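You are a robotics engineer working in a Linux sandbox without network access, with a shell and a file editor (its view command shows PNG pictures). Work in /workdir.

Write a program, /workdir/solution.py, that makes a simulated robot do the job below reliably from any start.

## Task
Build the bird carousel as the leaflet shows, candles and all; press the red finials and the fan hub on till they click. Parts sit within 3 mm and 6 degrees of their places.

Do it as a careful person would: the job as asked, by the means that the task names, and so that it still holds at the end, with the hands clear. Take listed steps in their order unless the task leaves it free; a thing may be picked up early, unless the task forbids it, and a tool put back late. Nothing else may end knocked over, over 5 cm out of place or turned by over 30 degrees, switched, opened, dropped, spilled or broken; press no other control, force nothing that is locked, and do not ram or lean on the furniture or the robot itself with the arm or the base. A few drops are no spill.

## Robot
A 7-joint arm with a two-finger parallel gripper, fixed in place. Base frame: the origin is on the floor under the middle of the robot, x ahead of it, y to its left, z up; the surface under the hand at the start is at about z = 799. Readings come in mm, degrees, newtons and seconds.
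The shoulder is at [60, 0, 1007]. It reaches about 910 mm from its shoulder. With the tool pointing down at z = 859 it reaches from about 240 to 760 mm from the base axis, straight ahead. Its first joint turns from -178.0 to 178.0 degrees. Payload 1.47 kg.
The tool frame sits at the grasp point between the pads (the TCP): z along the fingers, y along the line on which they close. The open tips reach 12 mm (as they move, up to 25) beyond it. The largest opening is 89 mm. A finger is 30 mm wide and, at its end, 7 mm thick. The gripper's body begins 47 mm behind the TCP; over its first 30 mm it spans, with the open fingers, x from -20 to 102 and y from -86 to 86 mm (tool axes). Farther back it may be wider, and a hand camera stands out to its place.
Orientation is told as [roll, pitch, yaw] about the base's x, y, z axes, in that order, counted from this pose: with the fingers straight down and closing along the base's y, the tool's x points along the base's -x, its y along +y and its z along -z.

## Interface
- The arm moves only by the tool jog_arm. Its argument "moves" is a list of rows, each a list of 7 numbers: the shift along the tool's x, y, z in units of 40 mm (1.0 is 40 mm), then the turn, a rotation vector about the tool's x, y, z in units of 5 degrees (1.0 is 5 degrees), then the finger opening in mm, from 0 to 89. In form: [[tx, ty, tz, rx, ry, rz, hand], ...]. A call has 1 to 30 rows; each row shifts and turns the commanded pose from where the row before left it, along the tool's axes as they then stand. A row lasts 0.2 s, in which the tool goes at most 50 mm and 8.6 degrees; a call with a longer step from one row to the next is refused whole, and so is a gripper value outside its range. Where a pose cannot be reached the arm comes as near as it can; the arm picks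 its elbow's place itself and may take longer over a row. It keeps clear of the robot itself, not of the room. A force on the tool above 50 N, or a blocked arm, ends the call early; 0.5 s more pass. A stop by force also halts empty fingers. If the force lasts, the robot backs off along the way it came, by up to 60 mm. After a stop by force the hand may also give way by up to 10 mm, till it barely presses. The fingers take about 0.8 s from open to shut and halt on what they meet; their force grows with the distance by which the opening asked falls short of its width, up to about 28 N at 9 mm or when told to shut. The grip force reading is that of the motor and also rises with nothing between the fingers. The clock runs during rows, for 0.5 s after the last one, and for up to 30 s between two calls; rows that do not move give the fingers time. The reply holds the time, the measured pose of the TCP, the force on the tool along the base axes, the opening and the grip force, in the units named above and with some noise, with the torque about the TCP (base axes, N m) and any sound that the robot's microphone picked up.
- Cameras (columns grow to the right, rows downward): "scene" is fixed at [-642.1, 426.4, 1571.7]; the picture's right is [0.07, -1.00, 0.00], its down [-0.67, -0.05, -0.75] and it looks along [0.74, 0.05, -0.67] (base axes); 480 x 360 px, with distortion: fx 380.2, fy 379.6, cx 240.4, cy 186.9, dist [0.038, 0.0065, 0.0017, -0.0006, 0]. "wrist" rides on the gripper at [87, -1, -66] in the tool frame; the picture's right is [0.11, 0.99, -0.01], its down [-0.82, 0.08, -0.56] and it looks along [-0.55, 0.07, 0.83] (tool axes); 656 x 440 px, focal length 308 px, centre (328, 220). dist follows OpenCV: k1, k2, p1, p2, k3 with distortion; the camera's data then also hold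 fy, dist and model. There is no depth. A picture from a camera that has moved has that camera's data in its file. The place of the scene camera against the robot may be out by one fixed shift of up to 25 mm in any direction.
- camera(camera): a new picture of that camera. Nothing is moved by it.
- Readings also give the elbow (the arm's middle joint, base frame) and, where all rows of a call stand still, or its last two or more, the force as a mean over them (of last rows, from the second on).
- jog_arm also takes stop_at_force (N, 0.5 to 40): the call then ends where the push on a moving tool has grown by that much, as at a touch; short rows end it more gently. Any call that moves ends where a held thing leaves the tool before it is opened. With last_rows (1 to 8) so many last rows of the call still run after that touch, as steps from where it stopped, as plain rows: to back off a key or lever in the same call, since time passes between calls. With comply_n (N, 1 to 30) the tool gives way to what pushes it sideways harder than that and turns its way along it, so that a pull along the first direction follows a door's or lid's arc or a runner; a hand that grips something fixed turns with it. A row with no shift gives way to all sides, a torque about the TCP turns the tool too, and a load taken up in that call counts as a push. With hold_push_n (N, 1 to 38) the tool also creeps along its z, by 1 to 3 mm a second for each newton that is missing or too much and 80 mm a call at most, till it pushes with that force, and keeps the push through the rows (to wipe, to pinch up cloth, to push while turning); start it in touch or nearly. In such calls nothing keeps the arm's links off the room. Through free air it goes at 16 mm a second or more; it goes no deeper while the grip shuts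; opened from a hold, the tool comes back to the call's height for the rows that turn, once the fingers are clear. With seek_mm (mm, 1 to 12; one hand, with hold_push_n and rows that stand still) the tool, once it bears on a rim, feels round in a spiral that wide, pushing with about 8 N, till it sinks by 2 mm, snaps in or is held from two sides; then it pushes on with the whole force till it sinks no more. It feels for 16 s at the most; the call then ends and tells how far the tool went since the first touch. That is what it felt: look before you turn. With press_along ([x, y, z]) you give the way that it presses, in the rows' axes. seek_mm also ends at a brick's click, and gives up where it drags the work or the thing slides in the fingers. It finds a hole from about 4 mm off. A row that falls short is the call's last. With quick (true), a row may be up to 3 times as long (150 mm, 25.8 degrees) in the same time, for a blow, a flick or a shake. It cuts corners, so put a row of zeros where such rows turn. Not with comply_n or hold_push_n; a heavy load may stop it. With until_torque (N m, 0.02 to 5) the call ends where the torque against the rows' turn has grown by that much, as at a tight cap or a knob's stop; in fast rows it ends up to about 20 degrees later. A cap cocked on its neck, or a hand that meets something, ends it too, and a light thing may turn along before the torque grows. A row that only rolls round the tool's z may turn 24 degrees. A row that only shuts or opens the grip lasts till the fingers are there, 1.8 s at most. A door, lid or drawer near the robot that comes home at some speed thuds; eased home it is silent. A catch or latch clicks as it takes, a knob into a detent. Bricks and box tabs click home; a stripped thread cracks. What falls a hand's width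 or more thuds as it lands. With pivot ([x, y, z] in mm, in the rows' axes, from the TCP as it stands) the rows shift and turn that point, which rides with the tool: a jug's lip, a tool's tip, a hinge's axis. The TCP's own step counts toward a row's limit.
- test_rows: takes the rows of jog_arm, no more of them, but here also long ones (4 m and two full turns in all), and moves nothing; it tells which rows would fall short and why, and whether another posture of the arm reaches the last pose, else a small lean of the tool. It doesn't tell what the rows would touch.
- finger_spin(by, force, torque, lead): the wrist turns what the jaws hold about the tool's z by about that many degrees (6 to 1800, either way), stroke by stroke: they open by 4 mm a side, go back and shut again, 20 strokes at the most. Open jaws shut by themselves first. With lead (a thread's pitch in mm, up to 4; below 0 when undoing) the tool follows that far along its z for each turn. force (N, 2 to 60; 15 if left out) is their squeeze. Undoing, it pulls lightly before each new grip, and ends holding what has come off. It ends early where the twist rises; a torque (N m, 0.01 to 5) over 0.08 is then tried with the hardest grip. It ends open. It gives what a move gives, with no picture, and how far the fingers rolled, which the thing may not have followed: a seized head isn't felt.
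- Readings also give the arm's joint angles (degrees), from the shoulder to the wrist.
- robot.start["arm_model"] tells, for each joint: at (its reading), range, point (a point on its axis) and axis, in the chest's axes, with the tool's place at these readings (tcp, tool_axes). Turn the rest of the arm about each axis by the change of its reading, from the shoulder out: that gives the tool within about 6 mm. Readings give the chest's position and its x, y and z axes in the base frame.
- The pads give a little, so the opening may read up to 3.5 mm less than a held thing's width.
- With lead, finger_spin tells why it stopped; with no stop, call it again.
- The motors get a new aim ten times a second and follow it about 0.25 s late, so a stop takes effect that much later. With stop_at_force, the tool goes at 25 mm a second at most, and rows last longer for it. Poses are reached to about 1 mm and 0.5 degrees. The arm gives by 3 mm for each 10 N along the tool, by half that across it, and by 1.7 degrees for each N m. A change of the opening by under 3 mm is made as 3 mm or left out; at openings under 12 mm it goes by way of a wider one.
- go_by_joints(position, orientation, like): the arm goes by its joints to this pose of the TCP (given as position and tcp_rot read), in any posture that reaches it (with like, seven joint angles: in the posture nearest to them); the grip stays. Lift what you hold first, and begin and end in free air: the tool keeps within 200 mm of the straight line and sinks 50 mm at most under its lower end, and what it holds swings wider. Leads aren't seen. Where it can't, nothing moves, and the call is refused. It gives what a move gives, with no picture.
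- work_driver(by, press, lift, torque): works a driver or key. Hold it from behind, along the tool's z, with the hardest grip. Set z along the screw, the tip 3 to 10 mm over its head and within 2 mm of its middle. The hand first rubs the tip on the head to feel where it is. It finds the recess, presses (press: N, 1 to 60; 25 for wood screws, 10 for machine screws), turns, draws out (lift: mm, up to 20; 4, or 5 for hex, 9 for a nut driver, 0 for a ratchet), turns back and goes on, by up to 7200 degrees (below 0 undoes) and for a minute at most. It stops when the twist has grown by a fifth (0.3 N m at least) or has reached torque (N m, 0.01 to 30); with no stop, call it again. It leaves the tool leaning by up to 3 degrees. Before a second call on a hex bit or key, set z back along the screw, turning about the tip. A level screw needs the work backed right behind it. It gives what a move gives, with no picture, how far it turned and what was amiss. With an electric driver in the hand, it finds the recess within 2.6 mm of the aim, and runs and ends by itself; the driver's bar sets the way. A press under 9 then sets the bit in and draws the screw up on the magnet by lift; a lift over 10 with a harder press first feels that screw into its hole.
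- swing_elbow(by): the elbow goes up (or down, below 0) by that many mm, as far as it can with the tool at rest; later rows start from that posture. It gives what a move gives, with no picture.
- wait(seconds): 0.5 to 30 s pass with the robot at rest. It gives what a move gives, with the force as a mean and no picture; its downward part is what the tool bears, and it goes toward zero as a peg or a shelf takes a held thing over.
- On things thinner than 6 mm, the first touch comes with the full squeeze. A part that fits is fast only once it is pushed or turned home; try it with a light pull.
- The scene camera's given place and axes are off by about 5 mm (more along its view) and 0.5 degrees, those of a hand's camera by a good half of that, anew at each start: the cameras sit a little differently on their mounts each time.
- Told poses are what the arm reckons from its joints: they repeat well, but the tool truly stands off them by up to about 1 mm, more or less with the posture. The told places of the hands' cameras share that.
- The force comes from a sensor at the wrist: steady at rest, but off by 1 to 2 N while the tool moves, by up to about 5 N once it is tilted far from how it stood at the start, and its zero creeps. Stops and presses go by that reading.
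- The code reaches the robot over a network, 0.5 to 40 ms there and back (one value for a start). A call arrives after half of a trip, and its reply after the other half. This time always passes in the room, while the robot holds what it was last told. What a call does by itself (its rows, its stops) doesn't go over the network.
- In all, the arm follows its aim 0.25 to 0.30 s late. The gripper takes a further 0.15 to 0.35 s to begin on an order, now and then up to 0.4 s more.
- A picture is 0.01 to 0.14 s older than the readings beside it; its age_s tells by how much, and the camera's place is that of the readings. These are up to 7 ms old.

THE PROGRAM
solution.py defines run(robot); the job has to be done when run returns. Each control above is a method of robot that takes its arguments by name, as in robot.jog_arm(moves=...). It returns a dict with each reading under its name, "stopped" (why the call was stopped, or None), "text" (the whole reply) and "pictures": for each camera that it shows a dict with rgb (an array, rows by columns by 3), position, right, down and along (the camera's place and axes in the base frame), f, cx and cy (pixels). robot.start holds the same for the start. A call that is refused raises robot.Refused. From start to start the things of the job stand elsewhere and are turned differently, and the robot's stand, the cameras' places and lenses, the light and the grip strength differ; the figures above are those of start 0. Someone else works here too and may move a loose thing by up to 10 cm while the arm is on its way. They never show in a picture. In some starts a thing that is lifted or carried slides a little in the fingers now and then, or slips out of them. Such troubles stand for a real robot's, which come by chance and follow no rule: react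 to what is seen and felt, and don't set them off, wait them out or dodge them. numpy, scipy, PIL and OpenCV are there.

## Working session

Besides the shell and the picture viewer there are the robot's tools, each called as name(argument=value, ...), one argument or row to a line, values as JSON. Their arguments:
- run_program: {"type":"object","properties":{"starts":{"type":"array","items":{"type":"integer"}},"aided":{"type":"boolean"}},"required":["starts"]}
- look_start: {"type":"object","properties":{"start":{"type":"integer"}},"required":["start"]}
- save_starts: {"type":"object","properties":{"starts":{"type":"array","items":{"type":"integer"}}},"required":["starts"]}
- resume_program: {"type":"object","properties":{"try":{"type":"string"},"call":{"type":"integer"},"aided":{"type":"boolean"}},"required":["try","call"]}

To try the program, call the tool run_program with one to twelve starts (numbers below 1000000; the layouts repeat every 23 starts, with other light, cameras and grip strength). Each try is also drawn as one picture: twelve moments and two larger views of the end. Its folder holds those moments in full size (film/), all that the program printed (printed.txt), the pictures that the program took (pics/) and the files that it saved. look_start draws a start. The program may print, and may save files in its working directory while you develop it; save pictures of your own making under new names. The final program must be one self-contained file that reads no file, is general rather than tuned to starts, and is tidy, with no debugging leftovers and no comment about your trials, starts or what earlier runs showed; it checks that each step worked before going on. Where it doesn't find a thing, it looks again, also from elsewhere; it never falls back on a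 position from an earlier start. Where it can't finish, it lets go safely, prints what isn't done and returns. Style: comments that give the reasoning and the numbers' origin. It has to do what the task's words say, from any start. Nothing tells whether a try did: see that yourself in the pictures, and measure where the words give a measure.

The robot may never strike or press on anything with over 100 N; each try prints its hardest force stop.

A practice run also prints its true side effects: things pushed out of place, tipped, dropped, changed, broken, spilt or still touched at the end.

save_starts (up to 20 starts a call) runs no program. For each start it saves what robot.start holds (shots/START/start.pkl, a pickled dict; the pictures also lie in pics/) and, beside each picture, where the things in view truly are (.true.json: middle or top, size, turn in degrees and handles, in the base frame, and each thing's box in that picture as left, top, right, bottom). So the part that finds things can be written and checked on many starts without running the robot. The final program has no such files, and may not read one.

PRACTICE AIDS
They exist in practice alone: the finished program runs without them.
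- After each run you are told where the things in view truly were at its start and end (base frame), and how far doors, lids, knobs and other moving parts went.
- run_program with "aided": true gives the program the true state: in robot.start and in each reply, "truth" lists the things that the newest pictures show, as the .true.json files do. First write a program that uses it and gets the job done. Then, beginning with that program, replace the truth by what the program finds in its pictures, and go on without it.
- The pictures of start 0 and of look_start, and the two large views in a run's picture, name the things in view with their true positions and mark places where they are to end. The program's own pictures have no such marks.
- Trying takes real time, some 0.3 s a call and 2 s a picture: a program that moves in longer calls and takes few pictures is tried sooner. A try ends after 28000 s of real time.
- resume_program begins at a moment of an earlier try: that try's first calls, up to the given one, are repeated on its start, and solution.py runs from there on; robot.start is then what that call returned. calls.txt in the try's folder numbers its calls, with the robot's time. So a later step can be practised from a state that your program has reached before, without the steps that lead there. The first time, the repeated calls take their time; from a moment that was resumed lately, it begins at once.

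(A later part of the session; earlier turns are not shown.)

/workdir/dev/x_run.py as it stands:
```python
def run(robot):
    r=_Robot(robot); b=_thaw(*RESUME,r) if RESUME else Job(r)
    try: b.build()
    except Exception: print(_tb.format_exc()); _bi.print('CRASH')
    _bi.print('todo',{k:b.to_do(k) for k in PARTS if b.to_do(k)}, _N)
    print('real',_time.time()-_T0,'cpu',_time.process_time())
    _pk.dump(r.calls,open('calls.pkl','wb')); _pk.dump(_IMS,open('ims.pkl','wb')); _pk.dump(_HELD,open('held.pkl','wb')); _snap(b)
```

View /workdir/tmp/m.png

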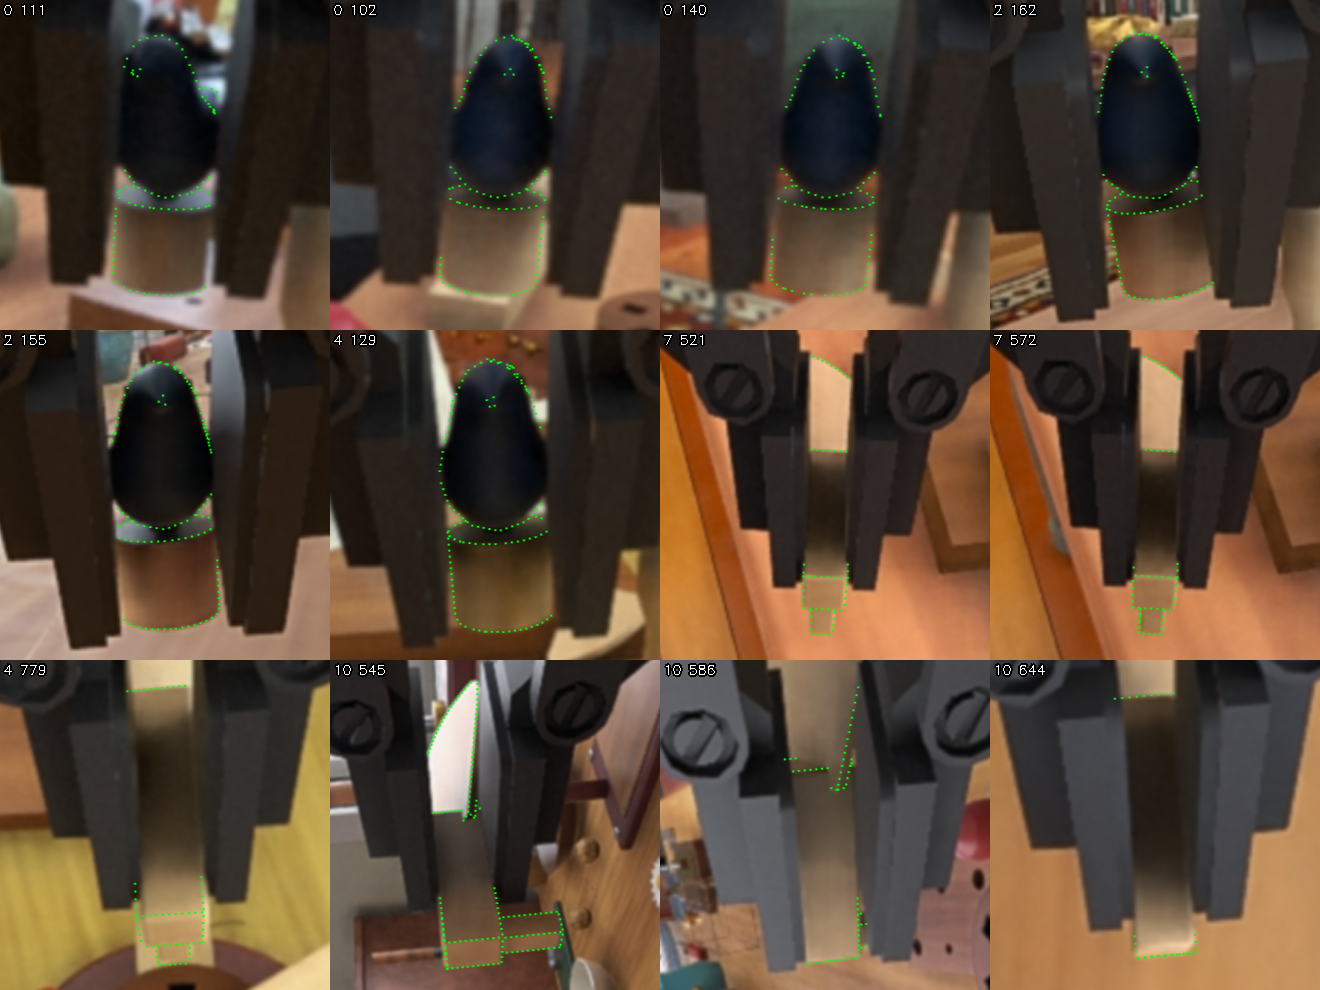

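```bash
cd /workdir && wc -l src/*.py && cat dev/build.sh dev/mk.sh
```

```text
   216 src/a_geom.py
   151 src/b_kit.py
   265 src/c_vision.py
   226 src/d_find.py
   179 src/e_arm.py
   206 src/f_plan.py
   388 src/g_bench.py
   373 src/h_job.py
  2004 total
#!/bin/bash
# usage: build.sh [extra dev files...]   (none = final)
cd /workdir; cat src/*.py "$@" > solution.py; python3 -m py_compile solution.py; wc -l solution.py
#!/bin/bash
# mk.sh [try call]  -> dev build, optionally resuming from a snapshot
cd /workdir; if [ -n "$1" ]; then echo "RESUME=('/workdir/runs/$1',$2)"; else echo RESUME=None; fi > tmp/res.py
dev/build.sh dev/hooks.py tmp/res.py dev/x_run.py
```

```bash
cd /workdir && cat src/a_geom.py src/b_kit.py
```

```text
import collections
import functools
import itertools

import cv2
import numpy as np
from numpy.linalg import inv
from scipy import ndimage
from scipy.spatial import ConvexHull, cKDTree
from scipy.spatial.transform import Rotation

X, Y, Z = np.eye(3)


# ---------------------------------------------------------------------------------------------
# Poses (4 x 4 matrices; millimetres and degrees)
# ---------------------------------------------------------------------------------------------

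def norm(v):
    return np.linalg.norm(v, axis=-1)


def unit(v):
    v = np.asarray(v, float)
    return v / np.maximum(norm(v), 1e-12)[..., None]


def pose(rotation=np.eye(3), position=(0, 0, 0)):
    T = np.eye(4)
    T[:3, :3], T[:3, 3] = rotation, position
    return T


def shift(v):
    return pose(position=v)


def spin(vector):
    """The pose that turns by a rotation vector in radians."""
    return pose(cv2.Rodrigues(np.array(vector, float))[0])


def turn(axis, degrees):
    return spin(unit(axis) * np.radians(degrees))


def about(point, T):
    """The motion T, made about `point` instead of the origin."""
    return shift(point) @ T @ shift(-np.asarray(point))


def apply(T, points):
    return np.asarray(points) @ T[:3, :3].T + T[:3, 3]


def rotvec(T):
    return Rotation.from_matrix(T[:3, :3]).as_rotvec()


def angle(a, b):
    return np.degrees(np.arccos(np.clip(np.sum(unit(a) * unit(b), -1), -1, 1)))


def heading(degrees):
    return np.array([np.cos(np.radians(degrees)), np.sin(np.radians(degrees)), 0.0])


def bearing(v):
    return np.degrees(np.arctan2(v[1], v[0]))


def wrap(degrees, period=360):
    return (degrees + period / 2) % period - period / 2


def frame(z, x, position=(0, 0, 0)):
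    """The pose with its z along `z` and its x as near to `x` as can be."""
    z = unit(z)
    y = unit(np.cross(z, x))
    return pose(np.column_stack([np.cross(y, z), y, z]), position)


def swing(a, b):
    """The least turn that takes direction a to direction b."""
    return turn(np.cross(a, b), angle(a, b))


def apart(A, B):
    """Distance and angle between two poses."""
    return norm(A[:3, 3] - B[:3, 3]), np.degrees(norm(rotvec(inv(A) @ B)))


def cheapest(options):
    """The item of the (cost, item) pair with the least cost."""
    return min(options, key=lambda option: option[0])[1]


def between(A, B, t):
    T = A @ spin(rotvec(inv(A) @ B) * t)
    T[:3, 3] = A[:3, 3] + t * (B[:3, 3] - A[:3, 3])
    return T


# ---------------------------------------------------------------------------------------------
# Shapes
# ---------------------------------------------------------------------------------------------

def loft(rings):
    """Corners and triangles of the closed solid through rings that run anticlockwise."""
    rings = np.asarray(rings, float)
    count, n = rings.shape[:2]
    i, j = np.arange(n), (np.arange(n) + 1) % n
    last = (count - 1) * n
    faces = [np.c_[np.full(n, count * n), j, i], np.c_[np.full(n, count * n + 1), last + i, last + j]]
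    for k in range(0, last, n):
        faces += [np.c_[k + i, k + j, k + n + j], np.c_[k + i, k + n + j, k + n + i]]
    return np.vstack([*rings, rings[0].mean(0), rings[-1].mean(0)]), np.vstack(faces)


def lathe(profile, at=(0, 0, 0), sides=20):
    """A turned solid from its (radius, height) pairs, bottom first."""
    circle = np.array([heading(360 * k / sides) for k in range(sides)])
    circle /= 1 - (np.pi / sides) ** 2 / 3      # the polygon's mean radius is then the circle's
    return loft([circle * r + Z * z + at for r, z in profile])


def prism(outline, low, high, T=np.eye(4)):
    return loft([apply(T, [(x, y, z) for x, y in outline]) for z in (low, high)])


def block(low, high, T=np.eye(4)):
    (x0, y0, z0), (x1, y1, z1) = low, high
    return prism([(x0, y0), (x1, y0), (x1, y1), (x0, y1)], z0, z1, T)


class Shape:
    """A triangle mesh that can tell which of its edges a camera sees."""

    def __init__(self, solids, scale=1.0):
        starts = np.cumsum([0] + [len(corners) for corners, _ in solids])
        self.scale, self.corners = scale, np.vstack([corners for corners, _ in solids]) * scale
        self.faces = np.vstack([faces + k for (_, faces), k in zip(solids, starts)])
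        a, b, c = self.corners[self.faces.T]
        cross = np.cross(b - a, c - a)
        self.normals, self.areas = unit(cross), norm(cross) / 2
        self.offsets = np.sum(self.normals * a, 1)
        # The solids are closed, so after sorting each edge comes twice in a row, once per face.
        edges = np.sort(self.faces[:, [0, 1, 1, 2, 2, 0]].reshape(-1, 2), 1)
        order = np.lexsort(edges.T)
        self.edges, self.sides = edges[order[::2]], order.reshape(-1, 2) // 3
        self.sharp = angle(*self.normals[self.sides.T]) > 55
        self.low, self.high = self.corners.min(0), self.corners.max(0)
        self.middle = (self.low + self.high) / 2
        self.radius = norm(self.corners - self.middle).max()

    def skin(self, spacing):
        """Points spread evenly over the surface, and their normals."""
        total = np.cumsum(self.areas)
        face = np.searchsorted(total, np.arange(spacing ** 2 / 2, total[-1], spacing ** 2))
        weights = np.random.default_rng(0).dirichlet((1, 1, 1), len(face))
        return np.einsum('nk,nkj->nj', weights, self.corners[self.faces[face]]), self.normals[face]

    def points(self):
        """The surface as a cloud of points, for telling what comes near it."""
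        cell = 2.5 if self.areas.sum() < 20000 else 4
        points = np.vstack([self.corners, self.skin(cell / 2.5)[0]])
        return points[np.unique(np.round(points / cell), axis=0, return_index=True)[1]]

    def topple(self, downs):
        """Let go on a table with each of these directions down: (direction down at rest, mm of fall)."""
        volumes = self.areas * self.offsets
        centroid = volumes @ self.corners[self.faces].sum(1) / 4 / volumes.sum()
        corners = self.corners[ConvexHull(self.corners).vertices] - centroid
        heights = np.max(downs @ corners.T, 1)
        for _ in range(1500):
            # It tips a little about its lowest corner, whichever that is by now.
            lowest = corners[np.argmax(downs @ corners.T, 1)]
            downs = unit(downs - 0.03 / self.radius * (lowest - np.sum(lowest * downs, 1, keepdims=True) * downs))
        return downs, heights - np.max(downs @ corners.T, 1)

    def hides(self, eye, points, slack=0.7):
        """Which points lie behind the shape as seen from `eye` (all in the shape's frame)."""
        hidden = np.zeros(len(points), bool)
        rays = unit(points - eye)
        near = np.flatnonzero(norm(np.cross(self.middle - eye, rays)) < self.radius)
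        if len(near):
            height = self.normals @ eye - self.offsets
            front = np.flatnonzero(height > 0)
            a, b, c = self.corners[self.faces[front].T] - eye
            r = rays[near]
            i, j = np.nonzero((r @ np.cross(a, b).T <= 0) & (r @ np.cross(b, c).T <= 0)
                              & (r @ np.cross(c, a).T <= 0))
            i, j = near[i], front[j]
            depth = height[j] / np.maximum(-np.sum(rays[i] * self.normals[j], 1), 1e-9)
            hidden[i[depth < norm(points[i] - eye) - slack]] = True
        return hidden

    def outline(self, eye, spacing, creases=True):
        """Points on the edges seen from `eye`: (edge, share along it, point, outward, on the rim)."""
        front = (self.normals @ eye > self.offsets)[self.sides]
        rim = front[:, 0] != front[:, 1]
        seen = np.flatnonzero(rim | (self.sharp & front[:, 0] & creases))
        a, b = self.corners[self.edges[seen].T]
        across = np.cross(b - a, unit(a - eye))
        length = norm(across)
        total = np.cumsum(length)
        marks = np.arange(spacing / 2, total[-1] if len(seen) else 0, spacing)
        k = np.searchsorted(total, marks)
        share = 1 - (total[k] - marks) / length[k]
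        points = a[k] + share[:, None] * (b - a)[k]
        outward = unit(across[k])
        outward[np.sum(outward * self.normals[self.sides[seen[k]]].sum(1), 1) < 0] *= -1
        # A hair outside the edge, so that its own faces do not count as hiding it.
        keep = ~self.hides(eye, points + 0.05 * outward)
        return seen[k][keep], share[keep], points[keep], outward[keep], rim[seen[k]][keep]


# ---------------------------------------------------------------------------------------------
# The kit. Sizes are those of a mid-sized kit, from outlines fitted to close-up pictures; a kit
# differs from them by one common factor, which is measured on the base. Each part's z points up
# in the finished carousel. Pegs have about 0.4 mm of play a side in their holes.
# ---------------------------------------------------------------------------------------------

PLATE_TOP, SOCKET_TOP = 18.0, 31.0              # above the base's underside
CUPS = [66 * heading(a) for a in (50, 130, 230, 310)]
SOCKETS = [64 * X, -64 * X]                     # the bridge's end holes are as far apart
DISC_TOP, PIN_TOP, COLLAR_TOP, SPINDLE_TOP = 24.0, 33.3, 139.0, 151.3   # above the turntable's foot
PINS = [29 * Y, -29 * Y]
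PILLAR_FOOT, PILLAR_SHOULDER, PILLAR_TOP = 12.0, 107.0, 127.0
BRIDGE_TOP, HUB_TOP, FINIAL_TOP, VANE_PEG = 11.0, 18.0, 25.0, 13.3
HUB_HOLE = 16.0                                 # radius at which the six square holes lie
STEM = np.array([15.5, 0, 6.15])                # the middle of a vane's stem
BREAST = np.array([1.0, 0, 22])                 # where a bird is widest
RACK_TOP, BOARD_TOP = 17.0, 19.0                # the boards that hold the candles and the vanes
HOLES = {'rack': np.array([(x, y, 0) for x in (-93.5, -45.5, 2.5) for y in (-24, 24)]),
         'board': np.array([(x, y, 0) for x in (-72, 0, 72) for y in (-20, 20)])}


def ring(radius, at):
    """The rim of a hole in a flat face, as a disc without thickness."""
    return lathe([(radius, -0.01), (radius, 0.01)], at, 14)


def base_solids():
    def tube(outer, inner, at):
        return [lathe([(outer, PLATE_TOP), (outer, SOCKET_TOP)], at, 14), ring(inner, at + SOCKET_TOP * Z)]

    solids = [lathe([(83.7, 0), (85.7, 2.5), (85.7, 12.8), (81.7, PLATE_TOP)], sides=56)]
    solids += tube(7.5, 3.2, 0 * X)
    for at in SOCKETS:
        solids += tube(8.5, 4.2, at)
    for at in CUPS:
        solids += tube(8.8, 6.7, at) + [ring(13.4, at + (PLATE_TOP + 0.7) * Z)]
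    return solids


def turntable_solids():
    shaft = [(7.8, DISC_TOP), (5.3, 31.6), (5.3, 58.5), (7.4, 66.8), (7.4, 81), (4, 88.3), (2.95, 88.3),
             (2.95, 136.2), (3.7, 136.2), (3.7, COLLAR_TOP), (2.95, COLLAR_TOP), (2.95, 150), (1.8, SPINDLE_TOP)]
    pins = [lathe([(1.75, DISC_TOP), (1.75, 32.3), (0.9, PIN_TOP)], at, 8) for at in PINS]
    return [lathe([(2.8, 0), (2.8, 15.8)], sides=10), lathe([(41.8, 15.8), (41.8, DISC_TOP)], sides=40),
            lathe(shaft, sides=12)] + pins


def bird_solids():
    # Elliptic sections from tail to beak: x, bottom, top, half width.
    sections = [(-20.9, 25.9, 28.2, 2.9), (-16, 21.9, 28.2, 4.2), (-10, 17.8, 28.2, 5.9), (-4, 14.9, 29.7, 7.8),
                (2, 14.1, 31.5, 8.4), (7, 16.1, 34.2, 7.2), (11, 20, 38.8, 5.8), (15, 31.3, 38.8, 3.6),
                (18, 33.7, 37.6, 2.5), (22.1, 34.5, 35.6, 0.6)]
    circle = [heading(a) for a in range(0, 360, 30)]
    body = [[(x, w * c, (low + high + (high - low) * s) / 2) for c, s, _ in circle] for x, low, high, w in sections]
    return [loft(body), lathe([(7.9, 0), (7.9, 13.9)], sides=16)]


def candle_solids():
    return [lathe([(5.4, 0), (6.4, 1), (6.4, 51.5), (2.4, 57.5)], sides=16)]


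def pillar_solids():
    return [lathe([(2.8, 0), (3.8, 1), (3.8, PILLAR_FOOT), (7.9, PILLAR_FOOT), (7.9, 22.4), (6.7, 27), (7.9, 31.8),
                   (7.9, 87.5), (6.7, 92), (7.9, 96.8), (7.9, PILLAR_SHOULDER), (3.8, PILLAR_SHOULDER),
                   (3.8, 126), (2.8, PILLAR_TOP)], sides=14)]


def bridge_solids():
    holes = [ring(4.5, at + z * Z) for at in (*SOCKETS, 0 * X) for z in (0, BRIDGE_TOP)]
    return [block((-79, -11, 0), (79, 11, BRIDGE_TOP))] + holes


def finial_solids():
    return [lathe([(9.4, 0), (9.35, 6), (9, 15.5), (6, 20), (0.4, FINIAL_TOP)]), ring(4.2, 0 * Z)]


def hub_solids():
    low, high = (HUB_HOLE - 3.2, -3.2, HUB_TOP - 0.01), (HUB_HOLE + 3.2, 3.2, HUB_TOP + 0.01)
    holes = [block(low, high, turn(Z, 60 * k)) for k in range(6)]
    return [lathe([(24, 0), (24, HUB_TOP)], sides=32), ring(3.3, 0 * Z)] + holes


def vane_solids():
    """The origin is where the peg leaves the stem; the blade lies along x, pitched by 30 degrees."""
    half = [(32.3, 7.1), (60, 18.1), (67.5, 20), (70.3, 19.2), (72, 16.9), (74.1, 13), (76.8, 7), (78, 2)]
    blade = prism([(x, -y) for x, y in half] + half[::-1], -1, 1, shift(6.2 * Z) @ turn(X, 30))
    return [block((-4.1, -4.85, 0), (35.8, 4.85, 12.3)), block((-2.8, -2.8, -VANE_PEG), (2.8, 2.8, 0)), blade]


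def stem_width(roll):
    """The width of a vane's stem between pads that are rolled against its sides."""
    return 9.7 * np.abs(np.cos(np.radians(roll))) + 12.3 * np.abs(np.sin(np.radians(roll)))


SOLIDS = {'base': base_solids(), 'turntable': turntable_solids(), 'bird': bird_solids(),
          'candle': candle_solids(), 'pillar': pillar_solids(), 'bridge': bridge_solids(),
          'finial': finial_solids(), 'hub': hub_solids(), 'vane': vane_solids(),
          'rack': [block((-112.5, -42, 0), (112.5, 42, RACK_TOP))],
          'board': [block((-100, -56, 0), (100, 56, BOARD_TOP))]}


class Body:
    """A rigid thing of known shape, and where it is believed to be."""

    def __init__(self, kind, shape, T):
        self.kind, self.shape, self.pose = kind, shape, T
        self.parent = self.seat = None      # what it has been built onto, and its proper pose on that
        self.fast = False                   # whether it has been heard to click home

    @property
    def middle(self):
        return apply(self.pose, self.shape.middle)

    @property
    def points(self):
        return apply(self.pose, self.shape.points)

    def moved(self, T):
        return Body(self.kind, self.shape, T)

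    def hides(self, eye, points):
        back = inv(self.pose)
        return self.shape.hides(apply(back, eye), apply(back, points))


# ---------------------------------------------------------------------------------------------
# The hand, in the tool frame. Sizes are from the robot's description and its own pictures.
# ---------------------------------------------------------------------------------------------

WIDE_OPEN = 89


def tip_reach(opening):
    """How far the fingertips stand beyond the TCP; they swing on an arc (felt against a table)."""
    return float(np.interp(opening, (0, 8, 15, 30, 50, 70, 89), (24.3, 25, 25.2, 24.8, 22.8, 18.7, 12.4)))


def finger_boxes(opening):
    """(low, high) corners of one finger's plate, the rib on its back, its knuckle and its links."""
    g, tip = opening / 2, tip_reach(opening)
    return [((-15, g, tip - 41), (15, g + 7.2, tip)), ((-8, g + 7, tip - 41), (8, g + 12, tip - 12)),
            ((-15, g + 1, tip - 60), (15, g + 24, tip - 38)), ((-19, 0, -80), (19, g + 42, tip - 56))]


def hand_boxes(opening, load=None):
    """Low and high corners of a finger, the camera, the gripper's housing, the wrist and a carried load."""
    rest = [((0, -24, -100), (108, 24, -47)), ((-20, -50, -80), (20, 50, -47)),
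            ((-42, -58, -150), (60, 58, -75)), ((-48, -48, -290), (48, 48, -150))]
    return np.array(finger_boxes(opening) + rest + ([load] if load else []), np.float32).swapaxes(0, 1)
```

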